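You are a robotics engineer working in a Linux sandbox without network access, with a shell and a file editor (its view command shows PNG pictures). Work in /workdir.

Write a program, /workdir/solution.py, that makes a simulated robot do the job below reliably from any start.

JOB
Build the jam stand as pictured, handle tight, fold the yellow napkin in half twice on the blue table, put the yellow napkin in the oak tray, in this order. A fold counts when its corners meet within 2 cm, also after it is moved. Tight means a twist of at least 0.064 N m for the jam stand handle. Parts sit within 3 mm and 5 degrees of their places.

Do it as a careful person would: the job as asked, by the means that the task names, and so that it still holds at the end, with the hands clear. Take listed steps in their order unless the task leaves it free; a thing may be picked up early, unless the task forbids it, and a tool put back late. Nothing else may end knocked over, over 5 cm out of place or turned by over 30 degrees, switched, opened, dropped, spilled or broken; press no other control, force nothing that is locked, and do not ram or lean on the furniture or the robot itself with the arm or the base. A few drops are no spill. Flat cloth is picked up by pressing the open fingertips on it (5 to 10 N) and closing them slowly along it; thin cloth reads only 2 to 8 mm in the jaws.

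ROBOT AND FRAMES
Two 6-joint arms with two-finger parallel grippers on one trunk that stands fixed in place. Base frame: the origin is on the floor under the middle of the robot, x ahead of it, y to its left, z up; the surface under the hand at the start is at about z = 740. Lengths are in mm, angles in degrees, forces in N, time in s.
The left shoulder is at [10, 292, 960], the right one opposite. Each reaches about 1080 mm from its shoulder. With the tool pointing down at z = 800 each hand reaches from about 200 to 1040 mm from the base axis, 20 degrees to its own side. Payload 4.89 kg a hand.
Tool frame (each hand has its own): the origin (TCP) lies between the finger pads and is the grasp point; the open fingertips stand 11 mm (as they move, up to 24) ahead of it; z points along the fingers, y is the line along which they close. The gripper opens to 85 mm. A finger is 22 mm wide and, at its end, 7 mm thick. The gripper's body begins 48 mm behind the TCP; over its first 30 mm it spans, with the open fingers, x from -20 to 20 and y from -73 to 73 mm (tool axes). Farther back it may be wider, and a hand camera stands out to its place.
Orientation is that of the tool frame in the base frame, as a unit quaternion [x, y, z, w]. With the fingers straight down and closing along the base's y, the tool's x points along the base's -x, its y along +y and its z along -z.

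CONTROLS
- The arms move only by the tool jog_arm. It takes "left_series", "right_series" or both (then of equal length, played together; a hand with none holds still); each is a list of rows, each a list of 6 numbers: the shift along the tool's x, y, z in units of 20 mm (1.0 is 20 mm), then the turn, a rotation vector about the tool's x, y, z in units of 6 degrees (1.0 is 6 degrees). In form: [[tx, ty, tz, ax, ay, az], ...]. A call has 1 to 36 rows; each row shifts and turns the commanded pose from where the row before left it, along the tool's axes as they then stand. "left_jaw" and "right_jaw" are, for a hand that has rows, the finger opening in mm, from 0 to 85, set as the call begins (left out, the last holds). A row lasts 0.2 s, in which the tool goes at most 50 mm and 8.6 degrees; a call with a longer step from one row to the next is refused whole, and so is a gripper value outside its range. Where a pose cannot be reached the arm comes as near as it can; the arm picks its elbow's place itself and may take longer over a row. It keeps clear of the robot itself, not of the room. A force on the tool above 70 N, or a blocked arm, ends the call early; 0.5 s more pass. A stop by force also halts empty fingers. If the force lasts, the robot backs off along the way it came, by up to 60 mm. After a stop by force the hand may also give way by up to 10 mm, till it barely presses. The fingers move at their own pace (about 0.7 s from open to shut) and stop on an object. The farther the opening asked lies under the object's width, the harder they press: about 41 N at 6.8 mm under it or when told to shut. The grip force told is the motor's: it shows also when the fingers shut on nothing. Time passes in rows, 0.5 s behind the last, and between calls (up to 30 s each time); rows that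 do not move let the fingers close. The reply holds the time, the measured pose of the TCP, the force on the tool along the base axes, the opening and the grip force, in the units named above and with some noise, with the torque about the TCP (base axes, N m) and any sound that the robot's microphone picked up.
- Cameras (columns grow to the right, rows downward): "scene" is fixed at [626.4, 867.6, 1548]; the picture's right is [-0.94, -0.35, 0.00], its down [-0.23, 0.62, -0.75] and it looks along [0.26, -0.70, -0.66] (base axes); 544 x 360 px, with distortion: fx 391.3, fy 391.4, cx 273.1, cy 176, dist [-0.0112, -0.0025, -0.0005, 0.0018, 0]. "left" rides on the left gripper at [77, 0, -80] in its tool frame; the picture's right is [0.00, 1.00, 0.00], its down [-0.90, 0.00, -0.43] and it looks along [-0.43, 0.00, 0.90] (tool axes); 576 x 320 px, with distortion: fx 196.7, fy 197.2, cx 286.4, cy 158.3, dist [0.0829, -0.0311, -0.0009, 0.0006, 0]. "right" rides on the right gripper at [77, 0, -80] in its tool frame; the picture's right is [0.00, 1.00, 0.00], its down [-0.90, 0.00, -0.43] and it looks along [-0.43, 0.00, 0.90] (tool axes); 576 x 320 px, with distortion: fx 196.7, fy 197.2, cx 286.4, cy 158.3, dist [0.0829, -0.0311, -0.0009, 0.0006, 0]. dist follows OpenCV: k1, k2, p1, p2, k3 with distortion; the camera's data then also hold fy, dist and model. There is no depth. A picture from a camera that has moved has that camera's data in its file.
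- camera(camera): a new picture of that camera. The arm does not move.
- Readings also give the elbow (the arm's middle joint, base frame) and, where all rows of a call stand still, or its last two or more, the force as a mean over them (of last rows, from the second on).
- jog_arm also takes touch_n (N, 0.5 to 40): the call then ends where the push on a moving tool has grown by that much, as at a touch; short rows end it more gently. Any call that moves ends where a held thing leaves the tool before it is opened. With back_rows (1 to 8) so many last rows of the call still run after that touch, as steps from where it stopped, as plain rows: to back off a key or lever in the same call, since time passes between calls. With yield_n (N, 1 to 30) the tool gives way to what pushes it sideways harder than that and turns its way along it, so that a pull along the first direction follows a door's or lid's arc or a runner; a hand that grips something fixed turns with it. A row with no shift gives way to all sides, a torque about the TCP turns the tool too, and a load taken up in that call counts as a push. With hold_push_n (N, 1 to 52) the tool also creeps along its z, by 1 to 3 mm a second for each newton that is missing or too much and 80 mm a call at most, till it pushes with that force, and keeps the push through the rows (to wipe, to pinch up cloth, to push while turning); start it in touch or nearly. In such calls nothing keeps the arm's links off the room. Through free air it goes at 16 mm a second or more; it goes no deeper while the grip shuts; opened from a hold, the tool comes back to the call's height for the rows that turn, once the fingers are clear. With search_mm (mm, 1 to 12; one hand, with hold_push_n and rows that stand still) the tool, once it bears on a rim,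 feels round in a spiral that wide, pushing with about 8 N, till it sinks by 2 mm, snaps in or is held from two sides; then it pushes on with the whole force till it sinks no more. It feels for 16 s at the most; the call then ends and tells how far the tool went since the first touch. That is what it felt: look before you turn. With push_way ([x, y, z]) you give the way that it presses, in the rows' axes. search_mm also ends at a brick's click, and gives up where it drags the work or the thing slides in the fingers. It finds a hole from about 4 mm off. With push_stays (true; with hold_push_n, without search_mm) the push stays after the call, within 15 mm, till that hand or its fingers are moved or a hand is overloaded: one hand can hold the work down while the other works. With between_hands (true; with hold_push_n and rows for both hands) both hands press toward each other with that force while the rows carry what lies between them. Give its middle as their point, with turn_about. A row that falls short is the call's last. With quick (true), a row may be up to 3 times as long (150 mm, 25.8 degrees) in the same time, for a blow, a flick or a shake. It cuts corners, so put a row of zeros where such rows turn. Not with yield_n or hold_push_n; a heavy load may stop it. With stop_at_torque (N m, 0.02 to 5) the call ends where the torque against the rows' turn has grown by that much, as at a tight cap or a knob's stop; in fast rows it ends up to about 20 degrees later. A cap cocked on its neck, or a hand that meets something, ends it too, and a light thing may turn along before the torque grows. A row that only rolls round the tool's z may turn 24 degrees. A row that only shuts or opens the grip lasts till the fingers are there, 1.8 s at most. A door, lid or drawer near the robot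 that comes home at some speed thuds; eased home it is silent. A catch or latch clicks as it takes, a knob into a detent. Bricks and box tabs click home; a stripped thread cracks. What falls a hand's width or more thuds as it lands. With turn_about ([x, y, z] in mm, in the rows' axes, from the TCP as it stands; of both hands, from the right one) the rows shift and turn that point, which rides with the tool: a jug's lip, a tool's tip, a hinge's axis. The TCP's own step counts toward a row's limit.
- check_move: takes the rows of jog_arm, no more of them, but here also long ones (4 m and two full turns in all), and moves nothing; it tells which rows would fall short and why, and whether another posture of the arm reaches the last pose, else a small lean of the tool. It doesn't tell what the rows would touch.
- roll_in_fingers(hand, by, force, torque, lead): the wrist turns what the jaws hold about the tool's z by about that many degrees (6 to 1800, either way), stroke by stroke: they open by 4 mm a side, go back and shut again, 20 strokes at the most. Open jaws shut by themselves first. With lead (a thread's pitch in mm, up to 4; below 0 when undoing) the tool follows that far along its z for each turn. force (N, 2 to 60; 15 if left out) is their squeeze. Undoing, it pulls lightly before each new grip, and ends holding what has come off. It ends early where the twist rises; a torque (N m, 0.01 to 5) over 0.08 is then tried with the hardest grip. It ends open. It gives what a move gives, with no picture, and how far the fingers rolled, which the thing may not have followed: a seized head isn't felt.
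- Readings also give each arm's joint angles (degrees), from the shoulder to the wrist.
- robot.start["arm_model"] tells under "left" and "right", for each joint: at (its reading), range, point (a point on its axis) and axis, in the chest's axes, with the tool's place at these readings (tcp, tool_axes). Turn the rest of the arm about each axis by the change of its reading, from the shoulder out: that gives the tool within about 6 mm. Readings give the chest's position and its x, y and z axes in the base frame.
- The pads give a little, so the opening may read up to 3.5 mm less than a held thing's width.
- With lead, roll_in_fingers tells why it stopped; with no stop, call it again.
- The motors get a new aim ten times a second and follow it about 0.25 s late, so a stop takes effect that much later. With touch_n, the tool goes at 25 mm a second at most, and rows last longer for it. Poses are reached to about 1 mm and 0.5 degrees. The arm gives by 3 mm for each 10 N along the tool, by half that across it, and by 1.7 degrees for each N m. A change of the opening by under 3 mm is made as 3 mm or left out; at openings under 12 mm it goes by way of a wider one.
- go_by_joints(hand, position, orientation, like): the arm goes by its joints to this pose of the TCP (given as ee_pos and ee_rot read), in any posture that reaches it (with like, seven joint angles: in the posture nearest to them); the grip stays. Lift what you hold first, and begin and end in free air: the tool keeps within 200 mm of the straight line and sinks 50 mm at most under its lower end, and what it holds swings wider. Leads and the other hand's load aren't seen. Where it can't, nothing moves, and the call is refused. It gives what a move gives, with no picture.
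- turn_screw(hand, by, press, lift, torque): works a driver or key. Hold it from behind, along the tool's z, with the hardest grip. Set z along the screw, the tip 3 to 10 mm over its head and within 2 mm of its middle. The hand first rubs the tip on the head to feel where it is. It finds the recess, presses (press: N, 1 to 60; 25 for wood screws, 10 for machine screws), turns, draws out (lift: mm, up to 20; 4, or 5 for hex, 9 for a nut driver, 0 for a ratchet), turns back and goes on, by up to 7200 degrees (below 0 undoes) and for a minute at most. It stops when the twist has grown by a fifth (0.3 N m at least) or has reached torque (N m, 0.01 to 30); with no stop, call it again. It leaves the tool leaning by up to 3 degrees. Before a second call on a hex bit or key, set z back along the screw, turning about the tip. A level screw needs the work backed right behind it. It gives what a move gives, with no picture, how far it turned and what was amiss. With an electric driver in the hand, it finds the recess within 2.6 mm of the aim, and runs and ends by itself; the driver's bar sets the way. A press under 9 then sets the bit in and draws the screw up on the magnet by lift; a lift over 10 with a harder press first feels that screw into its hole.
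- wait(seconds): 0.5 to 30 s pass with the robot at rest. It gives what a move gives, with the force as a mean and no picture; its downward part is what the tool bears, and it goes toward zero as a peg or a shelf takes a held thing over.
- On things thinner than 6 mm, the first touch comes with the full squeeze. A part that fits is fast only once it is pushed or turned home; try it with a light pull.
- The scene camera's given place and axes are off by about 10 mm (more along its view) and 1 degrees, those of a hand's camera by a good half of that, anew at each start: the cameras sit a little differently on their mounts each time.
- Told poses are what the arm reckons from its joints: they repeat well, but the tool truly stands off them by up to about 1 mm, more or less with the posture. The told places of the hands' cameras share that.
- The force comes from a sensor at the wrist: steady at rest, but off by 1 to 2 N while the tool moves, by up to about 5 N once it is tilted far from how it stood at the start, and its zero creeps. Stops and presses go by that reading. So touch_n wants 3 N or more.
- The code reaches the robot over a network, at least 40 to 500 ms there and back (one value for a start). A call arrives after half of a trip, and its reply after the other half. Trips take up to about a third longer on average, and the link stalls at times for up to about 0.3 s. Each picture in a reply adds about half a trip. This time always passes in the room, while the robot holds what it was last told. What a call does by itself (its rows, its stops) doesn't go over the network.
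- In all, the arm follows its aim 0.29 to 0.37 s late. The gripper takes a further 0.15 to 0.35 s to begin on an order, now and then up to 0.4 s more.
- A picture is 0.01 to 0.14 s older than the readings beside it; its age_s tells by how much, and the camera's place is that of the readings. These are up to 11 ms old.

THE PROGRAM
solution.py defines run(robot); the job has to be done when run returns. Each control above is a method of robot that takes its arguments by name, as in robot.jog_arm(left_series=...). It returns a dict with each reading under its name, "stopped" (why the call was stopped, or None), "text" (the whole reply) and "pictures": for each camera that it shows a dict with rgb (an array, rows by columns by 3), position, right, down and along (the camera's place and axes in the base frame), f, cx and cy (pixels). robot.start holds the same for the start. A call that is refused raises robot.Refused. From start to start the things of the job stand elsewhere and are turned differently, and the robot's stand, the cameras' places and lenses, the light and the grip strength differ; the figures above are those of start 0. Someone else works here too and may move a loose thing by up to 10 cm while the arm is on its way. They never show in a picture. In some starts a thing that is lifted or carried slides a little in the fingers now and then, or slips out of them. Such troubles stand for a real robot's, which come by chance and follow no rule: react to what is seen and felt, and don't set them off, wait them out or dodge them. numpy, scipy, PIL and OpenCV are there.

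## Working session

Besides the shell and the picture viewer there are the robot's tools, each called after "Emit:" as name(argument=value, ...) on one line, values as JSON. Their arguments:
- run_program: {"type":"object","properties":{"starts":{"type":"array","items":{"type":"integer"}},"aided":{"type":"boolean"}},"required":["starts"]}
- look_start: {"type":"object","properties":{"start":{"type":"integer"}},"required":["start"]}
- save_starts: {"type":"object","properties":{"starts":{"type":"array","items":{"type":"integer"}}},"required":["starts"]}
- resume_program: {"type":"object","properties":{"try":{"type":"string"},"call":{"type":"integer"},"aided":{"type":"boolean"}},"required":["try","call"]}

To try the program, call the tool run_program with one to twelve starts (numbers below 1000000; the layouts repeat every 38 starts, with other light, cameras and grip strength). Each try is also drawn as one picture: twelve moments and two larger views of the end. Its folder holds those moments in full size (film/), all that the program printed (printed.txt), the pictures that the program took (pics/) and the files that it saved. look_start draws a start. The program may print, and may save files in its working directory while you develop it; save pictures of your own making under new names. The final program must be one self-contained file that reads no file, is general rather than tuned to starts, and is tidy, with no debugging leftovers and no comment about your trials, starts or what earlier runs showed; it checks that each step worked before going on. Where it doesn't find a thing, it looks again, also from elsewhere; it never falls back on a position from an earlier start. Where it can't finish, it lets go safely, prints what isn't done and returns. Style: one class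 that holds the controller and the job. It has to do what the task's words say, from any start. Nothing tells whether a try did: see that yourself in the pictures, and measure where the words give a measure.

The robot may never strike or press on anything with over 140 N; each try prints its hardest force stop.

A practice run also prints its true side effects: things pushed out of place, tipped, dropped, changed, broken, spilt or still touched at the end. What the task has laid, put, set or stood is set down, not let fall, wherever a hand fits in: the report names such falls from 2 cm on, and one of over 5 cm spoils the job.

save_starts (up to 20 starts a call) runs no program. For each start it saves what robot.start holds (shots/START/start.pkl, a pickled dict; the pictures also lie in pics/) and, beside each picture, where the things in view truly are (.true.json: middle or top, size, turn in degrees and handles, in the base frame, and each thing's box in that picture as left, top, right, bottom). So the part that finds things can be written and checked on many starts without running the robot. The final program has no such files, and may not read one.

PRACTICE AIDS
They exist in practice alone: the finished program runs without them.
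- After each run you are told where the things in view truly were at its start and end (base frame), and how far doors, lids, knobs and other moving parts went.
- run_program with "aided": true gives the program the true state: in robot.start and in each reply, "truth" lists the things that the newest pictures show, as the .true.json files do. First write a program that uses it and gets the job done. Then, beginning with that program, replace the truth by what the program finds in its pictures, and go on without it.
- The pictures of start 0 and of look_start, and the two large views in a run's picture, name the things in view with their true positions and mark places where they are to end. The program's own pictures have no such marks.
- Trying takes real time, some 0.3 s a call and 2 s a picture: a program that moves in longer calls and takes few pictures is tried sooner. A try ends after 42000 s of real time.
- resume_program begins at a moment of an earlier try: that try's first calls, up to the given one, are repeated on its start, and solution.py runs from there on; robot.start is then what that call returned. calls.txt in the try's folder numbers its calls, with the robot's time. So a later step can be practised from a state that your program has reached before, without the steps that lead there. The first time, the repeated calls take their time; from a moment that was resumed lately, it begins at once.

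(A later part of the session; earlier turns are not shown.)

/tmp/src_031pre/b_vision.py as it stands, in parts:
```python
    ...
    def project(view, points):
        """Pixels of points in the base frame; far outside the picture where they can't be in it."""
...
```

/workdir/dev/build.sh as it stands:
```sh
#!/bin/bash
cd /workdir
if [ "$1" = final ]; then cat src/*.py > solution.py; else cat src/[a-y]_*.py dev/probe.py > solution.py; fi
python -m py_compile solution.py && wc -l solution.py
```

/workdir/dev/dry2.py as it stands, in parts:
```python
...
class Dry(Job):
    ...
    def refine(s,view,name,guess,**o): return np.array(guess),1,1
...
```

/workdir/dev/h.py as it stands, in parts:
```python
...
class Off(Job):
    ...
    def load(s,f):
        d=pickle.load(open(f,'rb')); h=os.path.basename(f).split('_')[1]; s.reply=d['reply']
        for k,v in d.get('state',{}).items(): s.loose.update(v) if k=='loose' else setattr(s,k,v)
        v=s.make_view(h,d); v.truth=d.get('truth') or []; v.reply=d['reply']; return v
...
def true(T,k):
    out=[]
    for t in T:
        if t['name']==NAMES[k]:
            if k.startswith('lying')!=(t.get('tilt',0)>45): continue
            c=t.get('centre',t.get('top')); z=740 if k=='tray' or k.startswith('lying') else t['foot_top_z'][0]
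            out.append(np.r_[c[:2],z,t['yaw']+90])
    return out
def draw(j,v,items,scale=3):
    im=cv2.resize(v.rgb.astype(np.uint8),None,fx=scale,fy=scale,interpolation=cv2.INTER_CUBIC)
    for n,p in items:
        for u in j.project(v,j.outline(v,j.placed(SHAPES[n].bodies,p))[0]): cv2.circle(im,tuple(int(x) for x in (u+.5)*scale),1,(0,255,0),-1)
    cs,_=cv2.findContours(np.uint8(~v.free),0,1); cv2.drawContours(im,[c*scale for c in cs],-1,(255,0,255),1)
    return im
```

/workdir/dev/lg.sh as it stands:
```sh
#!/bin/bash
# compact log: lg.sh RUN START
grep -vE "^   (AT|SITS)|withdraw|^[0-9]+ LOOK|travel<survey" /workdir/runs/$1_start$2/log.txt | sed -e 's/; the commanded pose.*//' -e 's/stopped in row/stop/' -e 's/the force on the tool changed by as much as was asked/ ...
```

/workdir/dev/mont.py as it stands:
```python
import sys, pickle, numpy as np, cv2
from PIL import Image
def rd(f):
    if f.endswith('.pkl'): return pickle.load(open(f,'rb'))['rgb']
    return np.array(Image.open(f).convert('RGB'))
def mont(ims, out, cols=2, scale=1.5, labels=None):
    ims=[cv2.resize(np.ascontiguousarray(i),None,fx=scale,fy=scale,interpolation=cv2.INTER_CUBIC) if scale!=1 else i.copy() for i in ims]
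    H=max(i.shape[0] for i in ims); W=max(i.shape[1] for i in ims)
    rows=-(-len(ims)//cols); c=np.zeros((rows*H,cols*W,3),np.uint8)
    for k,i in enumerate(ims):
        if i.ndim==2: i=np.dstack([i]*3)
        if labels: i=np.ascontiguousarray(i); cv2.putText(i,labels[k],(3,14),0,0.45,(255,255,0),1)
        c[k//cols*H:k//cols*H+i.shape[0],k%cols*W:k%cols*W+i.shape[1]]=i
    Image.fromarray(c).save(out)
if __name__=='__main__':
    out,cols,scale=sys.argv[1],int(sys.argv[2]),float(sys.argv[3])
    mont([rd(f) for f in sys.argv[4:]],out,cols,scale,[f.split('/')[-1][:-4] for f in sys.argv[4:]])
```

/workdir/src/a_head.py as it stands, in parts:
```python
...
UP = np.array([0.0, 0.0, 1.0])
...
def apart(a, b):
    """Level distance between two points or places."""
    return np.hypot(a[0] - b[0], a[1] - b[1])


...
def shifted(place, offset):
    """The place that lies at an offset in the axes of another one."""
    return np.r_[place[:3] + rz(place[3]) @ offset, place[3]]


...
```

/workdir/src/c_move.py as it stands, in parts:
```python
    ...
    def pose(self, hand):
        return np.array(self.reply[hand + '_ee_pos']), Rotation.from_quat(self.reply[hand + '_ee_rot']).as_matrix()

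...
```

```bash
cd /workdir/dev; cat > _t.py <<'E'
from h import *
for f in sorted(glob.glob('../runs/030_start36/p*.pkl'))[-11:]:
    j=Off(); v=j.load(f); T=true(v.truth,'lying raspberry')
    if not T: continue
    print(f[-40:], [j.refine(v,'lying raspberry',T[0]+(-4,3,0,t))[0] for t in (0,180)])
E
python _t.py; python dry2.py 3 2>&1 | tail -5; ./build.sh
```

```text
85_right_confirm-take_lying-fit_part.pkl [array([ 830.52, -296.54,  740.  ,  -24.45]), array([ 830.52, -296.54,  740.  ,  -24.45])]
./runs/030_start36/p092_right_survey.pkl [array([ 829.85, -296.83,  740.  ,  -23.98]), array([ 829.85, -296.83,  740.  ,  -23.98])]
./runs/030_start36/p094_right_survey.pkl [array([ 830.75, -297.4 ,  740.  ,  155.64]), array([ 830.75, -297.4 ,  740.  ,  155.64])]
96_right_confirm-take_lying-fit_part.pkl [array([ 830.85, -296.67,  740.  ,  -24.24]), array([ 830.85, -296.67,  740.  ,  -24.24])]
./runs/030_start36/p103_right_survey.pkl [array([ 830.59, -296.9 ,  740.  ,  -25.55]), array([ 830.59, -296.9 ,  740.  ,  -25.55])]
./runs/030_start36/p105_right_survey.pkl [array([ 830.25, -296.99,  740.  ,  -24.54]), array([ 830.25, -296.99,  740.  ,  -24.54])]
07_right_confirm-take_lying-fit_part.pkl [array([ 830.8 , -296.58,  740.  ,  -24.48]), array([ 830.8 , -296.58,  740.  ,  -24.48])]
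./runs/030_start36/p114_right_survey.pkl [array([ 830.38, -296.94,  740.  ,  -24.16]), array([ 830.38, -296.94,  740.  ,  -24.16])]
./runs/030_start36/p116_right_survey.pkl [array([ 830.82, -296.57,  740.  ,  -24.29]), array([ 830.82, -296.57,  740.  ,  -24.29])]
./runs/030_start36/p118_right_survey.pkl [array([ 830.32, -296.99,  740.  ,  155.51]), array([ 830.32, -296.99,  740.  ,  155.51])]
20_right_confirm-take_lying-fit_part.pkl [array([ 830.71, -296.69,  740.  ,  -24.24]), array([ 830.71, -296.69,  740.  ,  -24.24])]
The jam stand is built, and the napkin lies folded in the tray.
3 time 475 calls 138 cpu 8
1309 solution.py
```

Emit:
run_program(starts=[1000,1001,1002,1003,1004,1005,1006,1007,1008,1009,1010,1011])

```text
start 1000: the program ran to its end; ended at 490 s after 198 calls; force stops 0; side effects: none; picture: runs/031_start1000/film.png
truly, at the start (base frame, mm): jam stand base middle [687.0, -274.0, 755.0], turned -83.0 degrees; marmalade pot middle [873.0, -192.0, 770.0], turned -100.0 degrees; jam pot lid middle [903.0, -271.0, 754.0], turned -91.0 degrees; raspberry jam pot middle [807.0, -308.0, 770.0], turned -94.0 degrees; jam pot lid middle [969.0, -360.0, 754.0], turned -81.0 degrees; jam spoon middle [740.0, -436.0, 804.0], turned -104.0 degrees; jam spoon middle [790.0, -449.0, 804.0], turned -104.0 degrees; jam stand handle middle [1005.0, -213.0, 751.0], turned -174.0 degrees; yellow napkin middle [835.0, 25.0, 741.0], its own corners [[637.0, 177.0, 741.0], [679.0, -172.0, 741.0], [1034.0, -129.0, 741.0], [991.0, 221.0, 741.0]], 99% lying open; blue table top [960.0, 20.0, 740.0], turned -90.0 degrees; napkin tray top [804.0, 416.0, 745.0], turned -78.0 degrees; spoon block middle [765.0, -443.0, 751.0], turned -104.0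 degrees
truly, at the end (base frame, mm): jam stand base middle [686.0, -274.0, 755.0], turned -83.0 degrees; marmalade pot middle [680.0, -221.0, 783.0], turned -139.0 degrees; jam pot lid middle [680.0, -221.0, 821.0], turned -129.0 degrees; raspberry jam pot middle [692.0, -327.0, 783.0], turned -42.0 degrees; jam pot lid middle [692.0, -326.0, 821.0], turned -13.0 degrees; jam spoon middle [718.0, -270.0, 804.0], turned -83.0 degrees; jam spoon middle [655.0, -278.0, 804.0], turned -83.0 degrees; jam stand handle middle [686.0, -274.0, 820.0], turned -36.0 degrees; yellow napkin middle [797.0, 421.0, 748.0], its own corners [[864.0, 520.0, 747.0], [866.0, 520.0, 747.0], [865.0, 520.0, 748.0], [865.0, 521.0, 746.0]], 26% lying open; blue table top [960.0, 20.0, 740.0], turned -90.0 degrees; napkin tray top [804.0, 416.0, 745.0], turned -78.0 degrees; spoon block middle [765.0, -443.0, 751.0], turned -104.0 degrees; oak tray middle [804.0, 416.0, 757.0], turned -78.0 degrees
The jam stand is built, and the napkin lies folded in the tray.

start 1001: the program ran to its end; ended at 550 s after 194 calls; force stops 0; side effects: none; picture: runs/031_start1001/film.png
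truly, at the start (base frame, mm): jam stand base middle [686.0, -325.0, 755.0], turned -95.0 degrees; marmalade pot middle [821.0, -199.0, 770.0], turned -99.0 degrees; jam pot lid middle [911.0, -228.0, 754.0], turned -121.0 degrees; raspberry jam pot middle [796.0, -297.0, 770.0], turned -98.0 degrees; jam pot lid middle [928.0, -340.0, 754.0], turned -80.0 degrees; jam spoon middle [806.0, -471.0, 804.0], turned -80.0 degrees; jam spoon middle [857.0, -462.0, 804.0], turned -80.0 degrees; jam stand handle middle [1024.0, -253.0, 751.0], turned 174.0 degrees; yellow napkin middle [835.0, 25.0, 741.0], its own corners [[637.0, 177.0, 741.0], [679.0, -172.0, 741.0], [1034.0, -129.0, 741.0], [991.0, 221.0, 741.0]], 99% lying open; blue table top [960.0, 20.0, 740.0], turned -90.0 degrees; napkin tray top [826.0, 414.0, 745.0], turned -84.0 degrees; spoon block middle [832.0, -467.0, 751.0], turned -80.0 degrees
truly, at the end (base frame, mm): jam stand base middle [685.0, -327.0, 755.0], turned -95.0 degrees; marmalade pot middle [689.0, -274.0, 783.0], turned -149.0 degrees; jam pot lid middle [689.0, -274.0, 821.0], turned -171.0 degrees; raspberry jam pot middle [681.0, -380.0, 783.0], turned -58.0 degrees; jam pot lid middle [681.0, -380.0, 821.0], turned -40.0 degrees; jam spoon middle [717.0, -329.0, 804.0], turned -95.0 degrees; jam spoon middle [653.0, -324.0, 804.0], turned -95.0 degrees; jam stand handle middle [685.0, -327.0, 820.0], turned -30.0 degrees; yellow napkin middle [821.0, 420.0, 747.0], its own corners [[901.0, 512.0, 747.0], [898.0, 513.0, 747.0], [897.0, 512.0, 748.0], [901.0, 513.0, 746.0]], 25% lying open; blue table top [960.0, 20.0, 740.0], turned -90.0 degrees; napkin tray top [826.0, 414.0, 745.0], turned -84.0 degrees; oak tray middle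 [826.0, 414.0, 757.0], turned -84.0 degrees; spoon block middle [832.0, -467.0, 751.0], turned -80.0 degrees
The jam stand is built, and the napkin lies folded in the tray.

start 1002: the program ran to its end; ended at 686 s after 250 calls; force stops 0; side effects: none; picture: runs/031_start1002/film.png
truly, at the start (base frame, mm): jam stand base middle [679.0, -344.0, 755.0], turned -82.0 degrees; marmalade pot middle [793.0, -217.0, 770.0], turned -98.0 degrees; jam pot lid middle [948.0, -251.0, 754.0], turned -58.0 degrees; raspberry jam pot middle [788.0, -316.0, 770.0], turned -92.0 degrees; jam pot lid middle [950.0, -341.0, 754.0], turned -105.0 degrees; jam spoon middle [873.0, -445.0, 804.0], turned -107.0 degrees; jam spoon middle [922.0, -460.0, 804.0], turned -107.0 degrees; jam stand handle middle [1070.0, -228.0, 751.0], turned -163.0 degrees; yellow napkin middle [835.0, 25.0, 741.0], its own corners [[637.0, 177.0, 741.0], [679.0, -172.0, 741.0], [1034.0, -129.0, 741.0], [991.0, 221.0, 741.0]], 99% lying open; blue table top [960.0, 20.0, 740.0], turned -90.0 degrees; napkin tray top [941.0, 431.0, 745.0], turned -82.0 degrees; spoon block middle [897.0, -453.0, 751.0], turned -107.0 degrees
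truly, at the end (base frame, mm): jam stand base middle [678.0, -344.0, 755.0], turned -84.0 degrees; marmalade pot middle [672.0, -291.0, 783.0], turned -137.0 degrees; jam pot lid middle [673.0, -291.0, 821.0], turned -98.0 degrees; raspberry jam pot middle [682.0, -397.0, 783.0], turned -41.0 degrees; jam pot lid middle [683.0, -397.0, 821.0], turned -39.0 degrees; jam spoon middle [710.0, -341.0, 804.0], turned -75.0 degrees; jam spoon middle [645.0, -347.0, 804.0], turned -84.0 degrees; jam stand handle middle [678.0, -344.0, 820.0], turned -68.0 degrees; yellow napkin middle [939.0, 442.0, 749.0], its own corners [[1007.0, 539.0, 747.0], [1007.0, 539.0, 748.0], [1009.0, 538.0, 749.0], [1008.0, 540.0, 746.0]], 25% lying open; blue table top [960.0, 20.0, 740.0], turned -90.0 degrees; napkin tray top [941.0, 431.0, 745.0], turned -82.0 degrees; spoon block middle [897.0, -453.0, 751.0], turned -107.0 degrees
The jam stand is built, and the napkin lies folded in the tray.

start 1003: the program ran to its end; ended at 599 s after 218 calls; force stops 0; side effects: none; picture: runs/031_start1003/film.png
truly, at the start (base frame, mm): jam stand base middle [682.0, -312.0, 755.0], turned -96.0 degrees; marmalade pot middle [802.0, -239.0, 770.0], turned -105.0 degrees; jam pot lid middle [896.0, -269.0, 754.0], turned -99.0 degrees; raspberry jam pot middle [788.0, -327.0, 770.0], turned -90.0 degrees; jam pot lid middle [889.0, -356.0, 754.0], turned -68.0 degrees; jam spoon middle [740.0, -459.0, 804.0], turned -78.0 degrees; jam spoon middle [791.0, -448.0, 804.0], turned -78.0 degrees; jam stand handle middle [1001.0, -247.0, 751.0], turned -144.0 degrees; yellow napkin middle [835.0, 25.0, 741.0], its own corners [[637.0, 177.0, 741.0], [679.0,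 -172.0, 741.0], [1034.0, -129.0, 741.0], [991.0, 221.0, 741.0]], 99% lying open; blue table top [960.0, 20.0, 740.0], turned -90.0 degrees; napkin tray top [900.0, 374.0, 745.0], turned -95.0 degrees; spoon block middle [766.0, -453.0, 751.0], turned -78.0 degrees
truly, at the end (base frame, mm): jam stand base middle [680.0, -311.0, 755.0], turned -96.0 degrees; marmalade pot middle [685.0, -258.0, 783.0], turned -157.0 degrees; jam pot lid middle [674.0, -364.0, 821.0], turned -60.0 degrees; raspberry jam pot middle [675.0, -364.0, 783.0], turned -50.0 degrees; jam pot lid middle [684.0, -259.0, 821.0], turned -116.0 degrees; jam spoon middle [712.0, -315.0, 804.0], turned -96.0 degrees; jam spoon middle [648.0, -308.0, 804.0], turned -95.0 degrees; jam stand handle middle [680.0, -311.0, 820.0], turned -42.0 degrees; yellow napkin middle [891.0, 395.0, 748.0], its own corners [[990.0, 463.0, 747.0], [976.0, 478.0, 746.0], [981.0, 471.0, 749.0], [990.0, 463.0, 746.0]], 26% lying open; blue table top [960.0, 20.0, 740.0], turned -90.0 degrees; napkin tray top [900.0, 374.0, 745.0], turned -95.0 degrees; spoon block middle [766.0, -453.0, 751.0], turned -78.0 degrees; oak tray middle [900.0, 374.0, 757.0], turned -95.0 degrees
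The jam stand is built, and the napkin lies folded in the tray.

start 1004: the program ran to its end; ended at 486 s after 194 calls; force stops 0; side effects: none; picture: runs/031_start1004/film.png
truly, at the start (base frame, mm): jam stand base middle [683.0, -274.0, 755.0], turned -93.0 degrees; marmalade pot middle [786.0, -234.0, 770.0], turned -109.0 degrees; jam pot lid middle [916.0, -218.0, 754.0], turned -70.0 degrees; raspberry jam pot middle [796.0, -322.0, 770.0], turned -83.0 degrees; jam pot lid middle [918.0, -398.0, 754.0], turned -77.0 degrees; jam spoon middle [718.0, -450.0, 804.0], turned -75.0 degrees; jam spoon middle [769.0, -437.0, 804.0], turned -75.0 degrees; jam stand handle middle [1022.0, -272.0, 751.0], turned -165.0 degrees; yellow napkin middle [835.0, 25.0, 741.0], its own corners [[637.0, 177.0, 741.0], [679.0, -172.0, 741.0], [1034.0, -129.0, 741.0], [991.0, 221.0, 741.0]], 99% lying open; blue table top [960.0, 20.0, 740.0], turned -90.0 degrees; napkin tray top [818.0, 412.0, 745.0], turned -97.0 degrees; spoon block middle [743.0, -443.0, 751.0], turned -75.0 degrees
truly, at the end (base frame, mm): jam stand base middle [683.0, -274.0, 755.0], turned -93.0 degrees; marmalade pot middle [686.0, -221.0, 783.0], turned -158.0 degrees; jam pot lid middle [685.0, -222.0, 821.0], turned -118.0 degrees; raspberry jam pot middle [681.0, -328.0, 783.0], turned -44.0 degrees; jam pot lid middle [680.0, -328.0, 821.0], turned -35.0 degrees; jam spoon middle [715.0, -276.0, 804.0], turned -93.0 degrees; jam spoon middle [651.0, -272.0, 804.0], turned -93.0 degrees; jam stand handle middle [683.0, -274.0, 820.0], turned -35.0 degrees; yellow napkin middle [815.0, 423.0, 747.0], its own corners [[916.0, 492.0, 747.0], [911.0, 494.0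, 748.0], [910.0, 492.0, 749.0], [916.0, 492.0, 746.0]], 26% lying open; blue table top [960.0, 20.0, 740.0], turned -90.0 degrees; napkin tray top [818.0, 412.0, 745.0], turned -97.0 degrees; spoon block middle [743.0, -443.0, 751.0], turned -75.0 degrees; oak tray middle [818.0, 412.0, 757.0], turned -97.0 degrees
The jam stand is built, and the napkin lies folded in the tray.

start 1005: the program ran to its end; ended at 481 s after 192 calls; force stops 0; side effects: none; picture: runs/031_start1005/film.png
truly, at the start (base frame, mm): jam stand base middle [681.0, -295.0, 755.0], turned -83.0 degrees; marmalade pot middle [801.0, -239.0, 770.0], turned -105.0 degrees; jam pot lid middle [886.0, -245.0, 754.0], turned -109.0 degrees; raspberry jam pot middle [789.0, -332.0, 770.0], turned -89.0 degrees; jam pot lid middle [891.0, -327.0, 754.0], turned -93.0 degrees; jam spoon middle [742.0, -435.0, 804.0], turned -99.0 degrees; jam spoon middle [794.0, -443.0, 804.0], turned -99.0 degrees; jam stand handle middle [1007.0, -294.0, 751.0], turned 160.0 degrees; yellow napkin middle [835.0, 25.0, 741.0], its own corners [[637.0, 177.0, 741.0], [679.0, -172.0, 741.0], [1034.0, -129.0, 741.0], [991.0, 221.0, 741.0]], 99% lying open; blue table top [960.0, 20.0, 740.0], turned -90.0 degrees; napkin tray top [917.0, 377.0, 745.0], turned -81.0 degrees
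truly, at the end (base frame, mm): jam stand base middle [681.0, -296.0, 755.0], turned -83.0 degrees; marmalade pot middle [674.0, -244.0, 783.0], turned -142.0 degrees; jam pot lid middle [674.0, -244.0, 821.0], turned -148.0 degrees; raspberry jam pot middle [687.0, -350.0, 783.0], turned -36.0 degrees; jam pot lid middle [686.0, -349.0, 821.0], turned -41.0 degrees; jam spoon middle [712.0, -293.0, 804.0], turned -83.0 degrees; jam spoon middle [649.0, -300.0, 804.0], turned -83.0 degrees; jam stand handle middle [681.0, -296.0, 820.0], turned -23.0 degrees; yellow napkin middle [912.0, 388.0, 748.0], its own corners [[987.0, 484.0, 746.0], [976.0, 483.0, 747.0], [975.0, 484.0, 750.0], [985.0, 485.0, 746.0]], 26% lying open; blue table top [960.0, 20.0, 740.0], turned -90.0 degrees; napkin tray top [917.0, 377.0, 745.0], turned -81.0 degrees; spoon block middle [768.0, -439.0, 751.0], turned -99.0 degrees; oak tray middle [917.0, 377.0, 757.0], turned -81.0 degrees
The jam stand is built, and the napkin lies folded in the tray.

start 1006: the program ran to its end; ended at 492 s after 190 calls; force stops 0; side effects: none; picture: runs/031_start1006/film.png
truly, at the start (base frame, mm): jam stand base middle [676.0, -293.0, 755.0], turned -97.0 degrees; marmalade pot middle [790.0, -244.0, 770.0], turned -105.0 degrees; jam pot lid middle [883.0, -211.0, 754.0], turned -63.0 degrees; raspberry jam pot middle [783.0, -337.0, 770.0], turned -78.0 degrees; jam pot lid middle [874.0, -348.0, 754.0], turned -112.0 degrees; jam spoon middle [866.0, -447.0, 804.0], turned -115.0 degrees; jam spoon middle [914.0, -469.0, 804.0], turned -115.0 degrees; jam stand handle middle [1001.0, -264.0, 751.0], turned -170.0 degrees; yellow napkin middle [835.0, 25.0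, 741.0], its own corners [[637.0, 177.0, 741.0], [679.0, -172.0, 741.0], [1034.0, -129.0, 741.0], [991.0, 221.0, 741.0]], 99% lying open; blue table top [960.0, 20.0, 740.0], turned -90.0 degrees; napkin tray top [861.0, 430.0, 745.0], turned -93.0 degrees; spoon block middle [890.0, -458.0, 751.0], turned -115.0 degrees
truly, at the end (base frame, mm): jam stand base middle [675.0, -291.0, 755.0], turned -97.0 degrees; marmalade pot middle [682.0, -239.0, 783.0], turned -157.0 degrees; jam pot lid middle [668.0, -344.0, 821.0], turned -25.0 degrees; raspberry jam pot middle [668.0, -344.0, 783.0], turned -41.0 degrees; jam pot lid middle [682.0, -239.0, 821.0], turned -165.0 degrees; jam spoon middle [707.0, -295.0, 804.0], turned -97.0 degrees; jam spoon middle [644.0, -287.0, 804.0], turned -97.0 degrees; jam stand handle middle [675.0, -291.0, 820.0], turned -36.0 degrees; yellow napkin middle [855.0, 437.0, 747.0], its own corners [[951.0, 514.0, 747.0], [940.0, 516.0, 747.0], [939.0, 517.0, 750.0], [950.0, 514.0, 746.0]], 26% lying open; blue table top [960.0, 20.0, 740.0], turned -90.0 degrees; napkin tray top [861.0, 430.0, 745.0], turned -93.0 degrees; oak tray middle [861.0, 430.0, 757.0], turned -93.0 degrees; spoon block middle [890.0, -458.0, 751.0], turned -115.0 degrees
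The jam stand is built, and the napkin lies folded in the tray.

start 1007: the program ran to its end; ended at 538 s after 199 calls; force stops 0; side effects: none; picture: runs/031_start1007/film.png
truly, at the start (base frame, mm): jam stand base middle [685.0, -310.0, 755.0], turned -93.0 degrees; marmalade pot middle [808.0, -201.0, 770.0], turned -82.0 degrees; jam pot lid middle [899.0, -193.0, 754.0], turned -97.0 degrees; raspberry jam pot middle [792.0, -282.0, 770.0], turned -101.0 degrees; jam pot lid middle [896.0, -359.0, 754.0], turned -92.0 degrees; jam spoon middle [768.0, -445.0, 804.0], turned -90.0 degrees; jam spoon middle [820.0, -445.0, 804.0], turned -90.0 degrees; jam stand handle middle [1000.0, -255.0, 751.0], turned -169.0 degrees; yellow napkin middle [835.0, 25.0, 741.0], its own corners [[637.0, 177.0, 741.0], [679.0, -172.0, 741.0], [1034.0, -129.0, 741.0], [991.0, 221.0, 741.0]], 99% lying open; blue table top [960.0, 20.0, 740.0], turned -90.0 degrees; napkin tray top [800.0, 400.0, 745.0], turned -114.0 degrees; oak tray middle [800.0, 400.0, 757.0], turned -114.0 degrees; spoon block middle [794.0, -445.0, 751.0], turned -90.0 degrees
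truly, at the end (base frame, mm): jam stand base middle [685.0, -309.0, 755.0], turned -93.0 degrees; marmalade pot middle [687.0, -256.0, 783.0], turned -115.0 degrees; jam pot lid middle [682.0, -362.0, 821.0], turned -54.0 degrees; raspberry jam pot middle [682.0, -363.0, 783.0], turned -62.0 degrees; jam pot lid middle [687.0, -257.0, 821.0], turned -139.0 degrees; jam spoon middle [716.0, -311.0, 804.0], turned -93.0 degrees; jam spoon middle [652.0, -308.0, 804.0], turned -93.0 degrees; jam stand handle middle [685.0, -309.0, 820.0], turned -29.0 degrees; yellow napkin middle [800.0, 409.0, 747.0], its own corners [[917.0, 450.0, 747.0], [908.0, 454.0, 748.0], [908.0, 455.0, 749.0], [915.0, 450.0, 746.0]], 26% lying open; blue table top [960.0, 20.0, 740.0], turned -90.0 degrees; napkin tray top [800.0, 400.0, 745.0], turned -114.0 degrees; oak tray middle [800.0, 400.0, 757.0], turned -114.0 degrees; spoon block middle [794.0, -445.0, 751.0], turned -90.0 degrees
The jam stand is built, and the napkin lies folded in the tray.

start 1008: the program ran to its end; ended at 517 s after 210 calls; force stops 0; side effects: none; picture: runs/031_start1008/film.png
truly, at the start (base frame, mm): jam stand base middle [674.0, -304.0, 755.0], turned -84.0 degrees; marmalade pot middle [790.0, -214.0, 770.0], turned -81.0 degrees; jam pot lid middle [877.0, -287.0, 754.0], turned -96.0 degrees; raspberry jam pot middle [781.0, -313.0, 770.0], turned -88.0 degrees; jam pot lid middle [868.0, -368.0, 754.0], turned -96.0 degrees; jam spoon middle [824.0, -443.0, 804.0], turned -107.0 degrees; jam spoon middle [874.0, -459.0, 804.0], turned -107.0 degrees; jam stand handle middle [999.0, -288.0, 751.0], turned 161.0 degrees; yellow napkin middle [835.0, 25.0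, 741.0], its own corners [[637.0, 177.0, 741.0], [679.0, -172.0, 741.0], [1034.0, -129.0, 741.0], [991.0, 221.0, 741.0]], 99% lying open; blue table top [960.0, 20.0, 740.0], turned -90.0 degrees; napkin tray top [874.0, 410.0, 745.0], turned -108.0 degrees
truly, at the end (base frame, mm): jam stand base middle [674.0, -303.0, 755.0], turned -84.0 degrees; marmalade pot middle [669.0, -250.0, 783.0], turned -120.0 degrees; jam pot lid middle [680.0, -356.0, 821.0], turned -44.0 degrees; raspberry jam pot middle [680.0, -356.0, 783.0], turned -37.0 degrees; jam pot lid middle [670.0, -251.0, 821.0], turned -134.0 degrees; jam spoon middle [706.0, -300.0, 804.0], turned -86.0 degrees; jam spoon middle [641.0, -306.0, 804.0], turned -84.0 degrees; jam stand handle middle [674.0, -303.0, 820.0], turned -26.0 degrees; yellow napkin middle [871.0, 417.0, 747.0], its own corners [[983.0, 467.0, 747.0], [973.0, 473.0, 748.0], [973.0, 472.0, 749.0], [983.0, 467.0, 746.0]], 26% lying open; blue table top [960.0, 20.0, 740.0], turned -90.0 degrees; napkin tray top [874.0, 410.0, 745.0], turned -108.0 degrees; spoon block middle [849.0, -451.0, 751.0], turned -107.0 degrees; oak tray middle [874.0, 410.0, 757.0], turned -108.0 degrees
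The jam stand is built, and the napkin lies folded in the tray.

start 1009: the program ran to its end; ended at 527 s after 196 calls; force stops 0; side effects: none; picture: runs/031_start1009/film.png
truly, at the start (base frame, mm): jam stand base middle [687.0, -285.0, 755.0], turned -90.0 degrees; marmalade pot middle [795.0, -232.0, 770.0], turned -98.0 degrees; jam pot lid middle [877.0, -202.0, 754.0], turned -101.0 degrees; raspberry jam pot middle [801.0, -328.0, 770.0], turned -104.0 degrees; jam pot lid middle [891.0, -363.0, 754.0], turned -89.0 degrees; jam spoon middle [859.0, -445.0, 804.0], turned -94.0 degrees; jam spoon middle [911.0, -449.0, 804.0], turned -94.0 degrees; jam stand handle middle [999.0, -300.0, 751.0], turned -152.0 degrees; yellow napkin middle [835.0, 25.0, 741.0], its own corners [[637.0, 177.0, 741.0], [679.0, -172.0, 741.0], [1034.0, -129.0, 741.0], [991.0, 221.0, 741.0]], 99% lying open; blue table top [960.0, 20.0, 740.0], turned -90.0 degrees; napkin tray top [861.0, 433.0, 745.0], turned -93.0 degrees
truly, at the end (base frame, mm): jam stand base middle [687.0, -286.0, 755.0], turned -90.0 degrees; marmalade pot middle [687.0, -233.0, 783.0], turned -143.0 degrees; jam pot lid middle [687.0, -233.0, 821.0], turned -145.0 degrees; raspberry jam pot middle [686.0, -339.0, 783.0], turned -59.0 degrees; jam pot lid middle [687.0, -339.0, 821.0], turned -29.0 degrees; jam spoon middle [719.0, -286.0, 804.0], turned -90.0 degrees; jam spoon middle [654.0, -286.0, 804.0], turned -89.0 degrees; jam stand handle middle [687.0, -286.0, 820.0], turned -40.0 degrees; yellow napkin middle [855.0, 443.0, 747.0], its own corners [[952.0, 522.0, 746.0], [940.0, 524.0, 748.0], [940.0, 523.0, 749.0], [951.0, 523.0, 746.0]], 26%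 lying open; blue table top [960.0, 20.0, 740.0], turned -90.0 degrees; napkin tray top [861.0, 433.0, 745.0], turned -93.0 degrees; oak tray middle [861.0, 433.0, 757.0], turned -93.0 degrees; spoon block middle [885.0, -447.0, 751.0], turned -94.0 degrees
The jam stand is built, and the napkin lies folded in the tray.

start 1010: the program ran to its end; ended at 561 s after 219 calls; force stops 0; side effects: none; picture: runs/031_start1010/film.png
truly, at the start (base frame, mm): jam stand base middle [673.0, -327.0, 755.0], turned -88.0 degrees; marmalade pot middle [841.0, -190.0, 770.0], turned -82.0 degrees; jam pot lid middle [922.0, -282.0, 754.0], turned -94.0 degrees; raspberry jam pot middle [784.0, -272.0, 770.0], turned -84.0 degrees; jam pot lid middle [929.0, -372.0, 754.0], turned -78.0 degrees; jam spoon middle [861.0, -450.0, 804.0], turned -113.0 degrees; jam spoon middle [909.0, -471.0, 804.0], turned -113.0 degrees; jam stand handle middle [1013.0, -258.0, 751.0], turned -157.0 degrees; yellow napkin middle [835.0, 25.0, 741.0], its own corners [[637.0, 177.0, 741.0], [679.0, -172.0, 741.0], [1034.0, -129.0, 741.0], [991.0, 221.0, 741.0]], 99% lying open; blue table top [960.0, 20.0, 740.0], turned -90.0 degrees; napkin tray top [877.0, 423.0, 745.0], turned -83.0 degrees; spoon block middle [885.0, -461.0, 751.0], turned -113.0 degrees
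truly, at the end (base frame, mm): jam stand base middle [674.0, -327.0, 755.0], turned -88.0 degrees; marmalade pot middle [672.0, -274.0, 783.0], turned -125.0 degrees; jam pot lid middle [673.0, -274.0, 821.0], turned -137.0 degrees; raspberry jam pot middle [676.0, -381.0, 783.0], turned -58.0 degrees; jam pot lid middle [676.0, -380.0, 821.0], turned -31.0 degrees; jam spoon middle [706.0, -326.0, 804.0], turned -88.0 degrees; jam spoon middle [641.0, -328.0, 804.0], turned -88.0 degrees; jam stand handle middle [674.0, -327.0, 820.0], turned -38.0 degrees; yellow napkin middle [867.0, 434.0, 747.0], its own corners [[954.0, 523.0, 746.0], [941.0, 524.0, 748.0], [940.0, 524.0, 751.0], [952.0, 525.0, 746.0]], 26% lying open; blue table top [960.0, 20.0, 740.0], turned -90.0 degrees; napkin tray top [877.0, 423.0, 745.0], turned -83.0 degrees; oak tray middle [877.0, 423.0, 757.0], turned -83.0 degrees; spoon block middle [885.0, -461.0, 751.0], turned -113.0 degrees
The jam stand is built, and the napkin lies folded in the tray.

start 1011: the program ran to its end; ended at 486 s after 190 calls; force stops 0; side effects: none; picture: runs/031_start1011/film.png
truly, at the start (base frame, mm): jam stand base middle [685.0, -300.0, 755.0], turned -86.0 degrees; marmalade pot middle [787.0, -220.0, 770.0], turned -102.0 degrees; jam pot lid middle [933.0, -283.0, 754.0], turned -102.0 degrees; raspberry jam pot middle [799.0, -309.0, 770.0], turned -100.0 degrees; jam pot lid middle [878.0, -363.0, 754.0], turned -97.0 degrees; jam spoon middle [901.0, -460.0, 804.0], turned -67.0 degrees; jam spoon middle [949.0, -439.0, 804.0], turned -67.0 degrees; jam stand handle middle [1011.0, -234.0, 751.0], turned -173.0 degrees; yellow napkin middle [835.0, 25.0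, 741.0], its own corners [[637.0, 177.0, 741.0], [679.0, -172.0, 741.0], [1034.0, -129.0, 741.0], [991.0, 221.0, 741.0]], 99% lying open; blue table top [960.0, 20.0, 740.0], turned -90.0 degrees; napkin tray top [867.0, 418.0, 745.0], turned -91.0 degrees; spoon block middle [925.0, -450.0, 751.0], turned -67.0 degrees
truly, at the end (base frame, mm): jam stand base middle [685.0, -301.0, 755.0], turned -86.0 degrees; marmalade pot middle [681.0, -248.0, 783.0], turned -141.0 degrees; jam pot lid middle [689.0, -355.0, 821.0], turned -51.0 degrees; raspberry jam pot middle [689.0, -355.0, 783.0], turned -50.0 degrees; jam pot lid middle [681.0, -249.0, 821.0], turned -138.0 degrees; jam spoon middle [717.0, -299.0, 804.0], turned -86.0 degrees; jam spoon middle [652.0, -304.0, 804.0], turned -86.0 degrees; jam stand handle middle [685.0, -301.0, 820.0], turned -35.0 degrees; yellow napkin middle [863.0, 424.0, 748.0], its own corners [[951.0, 506.0, 746.0], [950.0, 507.0, 747.0], [948.0, 507.0, 749.0], [950.0, 507.0, 746.0]], 26% lying open; blue table top [960.0, 20.0, 740.0], turned -90.0 degrees; napkin tray top [867.0, 418.0, 745.0], turned -91.0 degrees; oak tray middle [867.0, 418.0, 757.0], turned -91.0 degrees
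The jam stand is built, and the napkin lies folded in the tray.
```

```bash
cd /workdir
for s in 1000 1001 1002 1003 1004 1005 1006 1007 1008 1009 1010 1011; do echo "$s $(grep -c TOUCH runs/031_start$s/log.txt) touches; $(grep HITCH runs/031_start$s/log.txt | tr '\n' ' ' | cut -c1-300)"; done; echo; dev/lg.sh 031 1002 | grep -nE "spoon|HITCH" | tail -40
```

```text
1000 11 touches; 
1001 10 touches; 
1002 19 touches; 
1003 20 touches; 
1004 9 touches; 
1005 8 touches; 
1006 8 touches; 
1007 8 touches; HITCH Hitch('the raspberry is no longer where it was') 
1008 9 touches; 
1009 10 touches; 
1010 16 touches; HITCH Hitch('the lid is not in the jaws') 
1011 8 touches; 

155:146 travel<straighten_spoon [786.0, -332.5, 891.6] F [0.15, -0.16, 0.48] w 85.0 0.1 
156: FIT spoon [ 711.3 -339.1 746. -5.3] sight 1.00 match 0.62 
157:148 travel<straighten_spoon [710.0, -341.0, 912.0] F [-0.18, -0.33, 0.44] w 39.9 0.0 
158:149 come_down<straighten_spoon [709.8, -340.1, 852.3] F [0.2, -0.3, 0.9] w 39.9 0.0 
159:150 straighten_spoon [709.8, -340.1, 852.4] F [0.19, -0.24, 0.85] w 24.1 16.9 
160:151 straighten_spoon [709.4, -340.5, 852.3] F [0.3, -0.3, 3.5] w 24.1 16.9 
161:152 straighten_spoon [709.4, -340.6, 851.5] F [0.22, -0.25, 1.26] w 40.2 0.0 
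162:153 straighten_spoon [709.6, -339.3, 911.9] F [0.7, -0.5, 0.0] w 40.2 0.1 
163:154 travel<straighten_spoon [785.9, -332.3, 892.2] F [0.36, -0.16, 0.49] w 85.0 0.0 
164: FIT spoon [ 710.6 -340.3 746. 26.8] sight 1.00 match 0.73 
165:156 travel<straighten_spoon [709.6, -340.5, 912.5] F [0.02, -0.25, 0.1] w 39.5 0.1 
166:157 come_down<straighten_spoon [710.2, -340.2, 852.4] F [0.1, -0.3, 1.4] w 39.5 0.0 
167:158 straighten_spoon [710.2, -340.2, 852.4] F [0.02, -0.2, 1.23] w 24.5 16.6 
168:159 straighten_spoon [709.6, -340.2, 852.6] F [-0.1, -0.1, 3.0] w 24.5 16.6 
169:160 straighten_spoon [709.5, -340.3, 851.5] F [0.04, -0.12, 1.38] w 39.5 0.0 
170:161 straighten_spoon [709.7, -340.1, 913.0] F [0.0, -0.4, -0.5] w 39.5 0.1 
171:162 travel<straighten_spoon [786.4, -332.4, 891.0] F [0.35, 0.04, 0.41] w 84.7 0.0 
172: FIT spoon [ 710.4 -339.6 746. -13.2] sight 1.00 match 0.74 
173:164 travel<straighten_spoon [708.8, -340.1, 912.5] F [0.13, -0.17, 0.15] w 40.2 0.1 
174:165 come_down<straighten_spoon [710.4, -340.3, 852.4] F [0.1, -0.1, 0.3] w 40.2 0.1 
175:166 straighten_spoon [709.6, -340.3, 852.8] F [0.19, -0.01, 0.51] w 24.5 16.8 
176:167 straighten_spoon [709.8, -340.0, 852.7] F [0.0, -0.3, 2.8] w 24.5 17.2 
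177:168 straighten_spoon [710.1, -340.1, 851.3] F [0.12, -0.17, 1.02] w 39.5 0.0 
178:169 straighten_spoon [708.9, -340.4, 912.2] F [-0.1, 0.2, -0.3] w 39.5 0.0 
179: FIT spoon [ 709.6 -340.2 746. 5.7] sight 0.00 match 0.00 
180: FIT spoon [ 708.6 -340.1 746. 12.9] sight 1.00 match 0.90 
193:184 travel<straighten_spoon [722.9, -338.3, 892.4] F [0.21, 0.14, 0.32] w 85.0 0.0 
194: FIT spoon [ 645.4 -347.1 746. 7.5] sight 1.00 match 0.88 
195: FIT spoon [ 645.4 -347.3 746. 6.2] sight 1.00 match 0.86 
```

```bash
cd /workdir; dev/lg.sh 031 1003 | awk '/fold_once/{f=1} f' | grep -v calibrate | cut -c1-140
```

```text
 CLOTH (array([833.7, 25.8, 742. ]), 6.9, array([349.9, 336.3]), np.False_)
 MOUNT [ 1.4 1.3 -4.7 -0.1 -0.2 -0.1]
 CLOTH (array([835.6, 25.8, 742. ]), 6.8, array([354.7, 344.9]), np.True_)
171 L 482.5 fold_once [817.8, 182.0, 954.8] F [0.0, -0.1, 0.8] w 85.2 0.0 
171 fold_once [854.1, -130.4, 954.8] F [-0.9, 0.3, 0.6] w 84.8 0.0 
 CLOTH (array([835.5, 24.9, 742. ]), 6.7, array([355. , 348.6]), np.False_)
 CLOTH (array([837.7, 26.8, 742. ]), 7.5, array([351.2, 344.6]), np.False_)
 CLOTH (array([835.2, 24.7, 742. ]), 6.6, array([351.9, 349.3]), np.False_)
174 L 487.1 pinch_up<fold_once [816.7, 184.5, 766.7] F [0.8, -0.1, 1.5] w 42.4 0.1 
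174 pinch_up<fold_once [855.5, -137.5, 766.9] F [-0.5, 0.2, 0.6] w 42.4 0.1 
175 L 488.9 pinch_up<fold_once [816.8, 184.4, 763.4] F [0.73, 0.11, 3.12] w 42.4 0.3 
175 pinch_up<fold_once [856.0, -137.4, 763.9] F [-0.75, 0.13, 6.49] w 42.8 1.2 
176 L 492.3 pinch_up<fold_once [817.7, 184.5, 765.5] F [1.08, -1.11, 8.04] w 6.8 0.2 
176 pinch_up<fold_once [856.0, -137.4, 766.0] F [-1.58, -0.27, 7.82] w 4.4 1.6 
177 L 494.1 pinch_up<fold_once [817.2, 184.7, 765.3] F [1.04, -0.97, 7.91] w 2.0 33.1 
177 pinch_up<fold_once [855.8, -137.5, 765.9] F [-0.77, 0.01, 7.08] w 2.0 39.3 
178 L 496.0 pinch_up<fold_once [816.2, 184.7, 778.5] F [0.3, -0.3, -0.1] w 2.0 33.7 
178 pinch_up<fold_once [854.3, -137.3, 777.9] F [-0.5, 0.8, 0.7] w 2.0 39.9 
179 L 501.1 fold_once [575.7, 186.0, 950.0] F [1.2, -0.1, 0.5] w 2.0 34.0 
179 fold_once [575.3, -139.2, 950.9] F [1.3, 0.4, 0.3] w 2.0 39.8 
180 L 506.7 fold_once [758.7, 185.9, 771.6] F [-0.1, 0.2, 0.0] w 2.0 34.1 
180 fold_once [758.7, -139.2, 771.6] F [-0.4, -0.2, 0.0] w 2.0 39.8 
181 L 508.7 fold_once [759.0, 186.2, 772.0] F [0.32, 0.43, 0.08] w 24.8 0.1 
182 L 510.8 fold_once [759.1, 186.1, 862.0] F [0.9, 0.3, -0.5] w 24.8 0.1 
183 L 514.4 look_at_napkin<fold_once [747.2, 83.1, 949.8] F [0.3, -0.2, 0.1] w 84.8 0.0 
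 CLOTH (array([681.8, 25.2, 742. ]), 0.0, array([159.1, 348.5]), np.True_)
185 L 519.4 fold_again [560.4, 59.0, 830.5] F [1.8, -0.6, 2.0] w 62.0 0.0 
186 L 522.9 take_at_edge<fold_again [590.6, -136.0, 752.3] F [0.9, -0.6, 2.4] w 62.0 0.0 
187 L 524.7 take_at_edge<fold_again [594.3, -136.6, 752.7] F [0.7, -0.7, 1.2] w 62.0 0.3 stop 5 (left hand): T
188 L 526.4 take_at_edge<fold_again [591.5, -136.0, 760.9] F [1.5, -0.8, 1.0] w 62.0 0.1 
189 L 528.6 take_at_edge<fold_again [576.5, -136.4, 751.0] F [3.1, -0.4, 2.0] w 2.0 39.4 
190 L 529.9 take_at_edge<fold_again [576.5, -136.4, 751.0] F [3.18, -0.35, 2.13] w 2.0 40.3 
191 L 537.7 fold_again [574.2, 184.2, 763.5] F [0.8, -0.6, 1.6] w 2.0 39.9 
191 fold_again [734.5, 180.7, 773.1] F [0.6, 0.4, 1.4] w 2.0 39.5 
192 L 539.8 fold_again [574.1, 184.1, 763.5] F [0.77, -0.43, 1.69] w 14.0 0.1 
193 L 542.6 fold_again [524.1, 185.0, 823.8] F [1.6, -0.5, 1.4] w 14.0 0.0 
194 fold_again [734.5, 180.6, 773.1] F [0.6, 0.62, 1.07] w 22.0 0.0 
195 fold_again [694.7, 121.1, 873.1] F [0.7, 1.4, 0.5] w 22.0 0.0 
196 look_at_napkin<fold_again [732.3, 92.0, 954.6] F [0.4, 0.3, -0.3] w 85.2 0.1 
 CLOTH (array([679.6, 117.4, 742. ]), -2.4, array([157.1, 177.9]), np.True_)
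198 find_tray<lay_in_tray [816.3, 82.6, 1091.3] F [1.9, 0.9, -0.1] w 85.2 0.1 
 TRAY [897.5 375.9 740. -4.8] 
200 L 557.6 lay_in_tray [529.7, 192.2, 819.6] F [1.2, -0.9, 1.5] w 50.0 0.1 
201 L 559.8 take_at_edge<lay_in_tray [591.8, 192.1, 752.8] F [0.7, -1.0, 1.5] w 62.0 0.2 
202 L 561.6 take_at_edge<lay_in_tray [594.4, 192.2, 752.7] F [0.0, -1.0, 0.6] w 62.0 0.8 stop 5 (left hand): T
203 L 563.3 take_at_edge<lay_in_tray [591.3, 191.6, 761.3] F [1.4, -0.2, 0.7] w 62.0 0.2 
204 L 565.6 take_at_edge<lay_in_tray [576.3, 192.3, 753.2] F [2.9, -0.3, 5.3] w 2.8 39.6 
205 L 566.8 take_at_edge<lay_in_tray [576.2, 192.7, 753.2] F [2.95, -0.49, 5.6] w 2.8 40.2 
206 L 569.8 lay_in_tray [560.1, 260.9, 825.7] F [-0.1, -1.5, 1.2] w 2.8 39.9 
207 find_tray<lay_in_tray [815.7, 83.7, 1091.5] F [1.5, 0.4, 0.9] w 85.2 0.0 
 TRAY [897.7 376. 740. -4.8] 
209 L 579.8 lay_in_tray [965.5, 436.8, 778.0] F [-0.8, -0.9, 5.6] w 2.8 39.2 
210 L 582.0 lay_in_tray [966.2, 436.5, 778.1] F [0.1, -0.4, 0.5] w 14.0 0.0 
211 L 583.5 lay_in_tray [966.2, 436.5, 778.1] F [0.05, -0.31, 0.63] w 14.0 0.1 
212 L 586.5 lay_in_tray [961.3, 436.1, 888.1] F [0.8, -0.1, 0.4] w 14.0 0.0 
213 lay_in_tray [581.7, -330.8, 1041.0] F [0.0, 0.6, -0.4] w 85.2 0.2 
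214 L 592.0 look_at_napkin<lay_in_tray [917.9, 376.1, 959.3] F [0.9, -0.3, 0.1] w 85.2 0.1 
 CLOTH (array([890.1, 393.2, 748. ]), -7.6, array([173.7, 182.4]), np.False_)
216 L 594.5 look_at_napkin<lay_in_tray [954.5, 415.7, 988.7] F [0.2, -0.6, 0.4] w 85.2 0.0 
 CLOTH (array([890.1, 393.3, 748. ]), -7.4, array([173.9, 182.1]), np.False_)
218 L 598.5 lay_in_tray [579.9, 328.9, 1038.2] F [1.1, 0.3, 0.0] w 85.2 0.0 
END 598.5
```

```bash
cd /workdir; dev/lg.sh 031 1002 | sed -n 128,156p; ls runs/031_start1002/*straighten*; cd dev; cat > _t.py <<'E'
from h import *
from mont import mont
ims=[]
for f in sorted(glob.glob('../runs/031_start1002/p*straighten*.pkl')):
    j=Off(); v=j.load(f); base=j.loose['base'][0]
    p,R=j.pose('right'); due=min((shifted(base,(s*32,0,6)) for s in (1,-1)),key=lambda d:apart(d,v.eye))
    pl,s,m=j.refine(v,'spoon',due,play=(10,10,0,60)); print(pl,due,m)
    c=j.project(v,(due[:3]+100*UP)[None])[0]; a,b=int(c[0]),int(c[1])
    raw=cv2.resize(v.rgb.astype(np.uint8),None,fx=6,fy=6,interpolation=cv2.INTER_CUBIC)
    im=draw(j,v,[('spoon',pl)],6)
    sl=np.s_[max(b-35,0)*6:(b+35)*6,(a-35)*6:(a+35)*6]
    ims+= [raw[sl],im[sl]]
mont(ims,'../view/a.png',4,1)
E
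python _t.py
```

```text
117 release [672.5, -290.1, 907.4] F [0.6, -0.5, 0.1] w 31.8 0.1 
 FIT lid [ 673.2 -290.5 807. 5.7] sight 0.92 match 1.00 
121 travel<take_standing [950.0, -340.7, 839.1] F [0.71, -0.42, 0.21] w 35.3 0.1 
 FIT lid [ 949.7 -340.6 740. 0. ] sight 1.00 match 1.00 
123 come_down<take_standing [950.6, -340.7, 780.2] F [0.2, -0.1, 0.4] w 35.3 0.0 
124 grip<take_standing [950.7, -340.7, 780.4] F [0.23, -0.36, 0.71] w 17.1 41.7 
125 take_standing [950.8, -340.4, 802.2] F [0.1, -0.5, -0.1] w 17.1 40.9 
126 travel<bring [682.6, -395.6, 874.8] F [0.22, -0.52, -0.19] w 17.1 41.5 
 FIT base [ 677.1 -343.4 740. 6. ] sight 0.47 match 1.00 
128 td [683.0, -395.5, 861.9] F [0.0, -0.1, 0.5] w 17.1 41.5 
129 td [682.6, -395.7, 847.6] F [0.0, -0.6, 1.7] w 17.1 41.1 stop 11 : T
 TOUCH 0.2
130 release [683.5, -395.3, 847.8] F [0.06, -0.54, 0.66] w 31.8 0.0 
131 release [682.7, -395.6, 907.6] F [-0.1, -0.2, -0.2] w 31.8 0.1 
 FIT lid [ 683.1 -396.7 807. 5.8] sight 0.92 match 1.00 
135 travel<take_standing [873.1, -445.5, 912.1] F [0.53, -0.42, 0.24] w 39.5 0.1 
 FIT block [ 897.9 -452.4 740. -16.8] sight 0.72 match 0.97 
137 come_down<take_standing [872.9, -444.6, 852.3] F [0.0, -0.4, 0.5] w 39.5 0.1 
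138 grip<take_standing [872.9, -444.6, 852.5] F [0.07, -0.39, 0.84] w 23.4 40.5 
139 take_standing [872.7, -444.8, 874.3] F [-0.2, -0.3, 0.0] w 23.4 39.8 
140 travel<bring [709.1, -340.0, 889.9] F [0.01, -0.42, 0.55] w 23.4 40.6 
 FIT base [ 678.1 -343.2 740. 5.7] sight 0.43 match 1.00 
142 td [709.5, -340.1, 876.6] F [-0.3, -0.3, 0.6] w 23.4 39.5 
143 td [710.1, -340.1, 852.4] F [0.0, -0.1, 1.5] w 23.4 40.5 stop 16 : T
 TOUCH -0.1
144 release [710.1, -340.1, 852.4] F [-0.04, -0.07, 0.98] w 38.1 0.0 
145 release [709.2, -339.3, 912.6] F [0.1, -0.1, -0.4] w 38.1 0.0 
146 travel<straighten_spoon [786.0, -332.5, 891.6] F [0.15, -0.16, 0.48] w 85.0 0.1 
 FIT spoon [ 711.3 -339.1 746. -5.3] sight 1.00 match 0.62 
runs/031_start1002/p147_right_straighten_spoon-fit_part.pkl
runs/031_start1002/p155_right_straighten_spoon-fit_part.pkl
runs/031_start1002/p163_right_straighten_spoon-fit_part.pkl
runs/031_start1002/p185_right_straighten_spoon-fit_part.pkl
[ 711.3  -339.14  746.     -5.35] [ 709.63 -340.23  746.      5.75] 0.62
[ 710.56 -340.29  746.     26.85] [ 709.63 -340.23  746.      5.75] 0.7254901960784313
[ 710.45 -339.61  746.    -13.2 ] [ 709.63 -340.23  746.      5.75] 0.7407407407407407
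[ 645.36 -347.07  746.      7.48] [ 645.97 -346.69  746.      5.62] 0.8823529411764706
```

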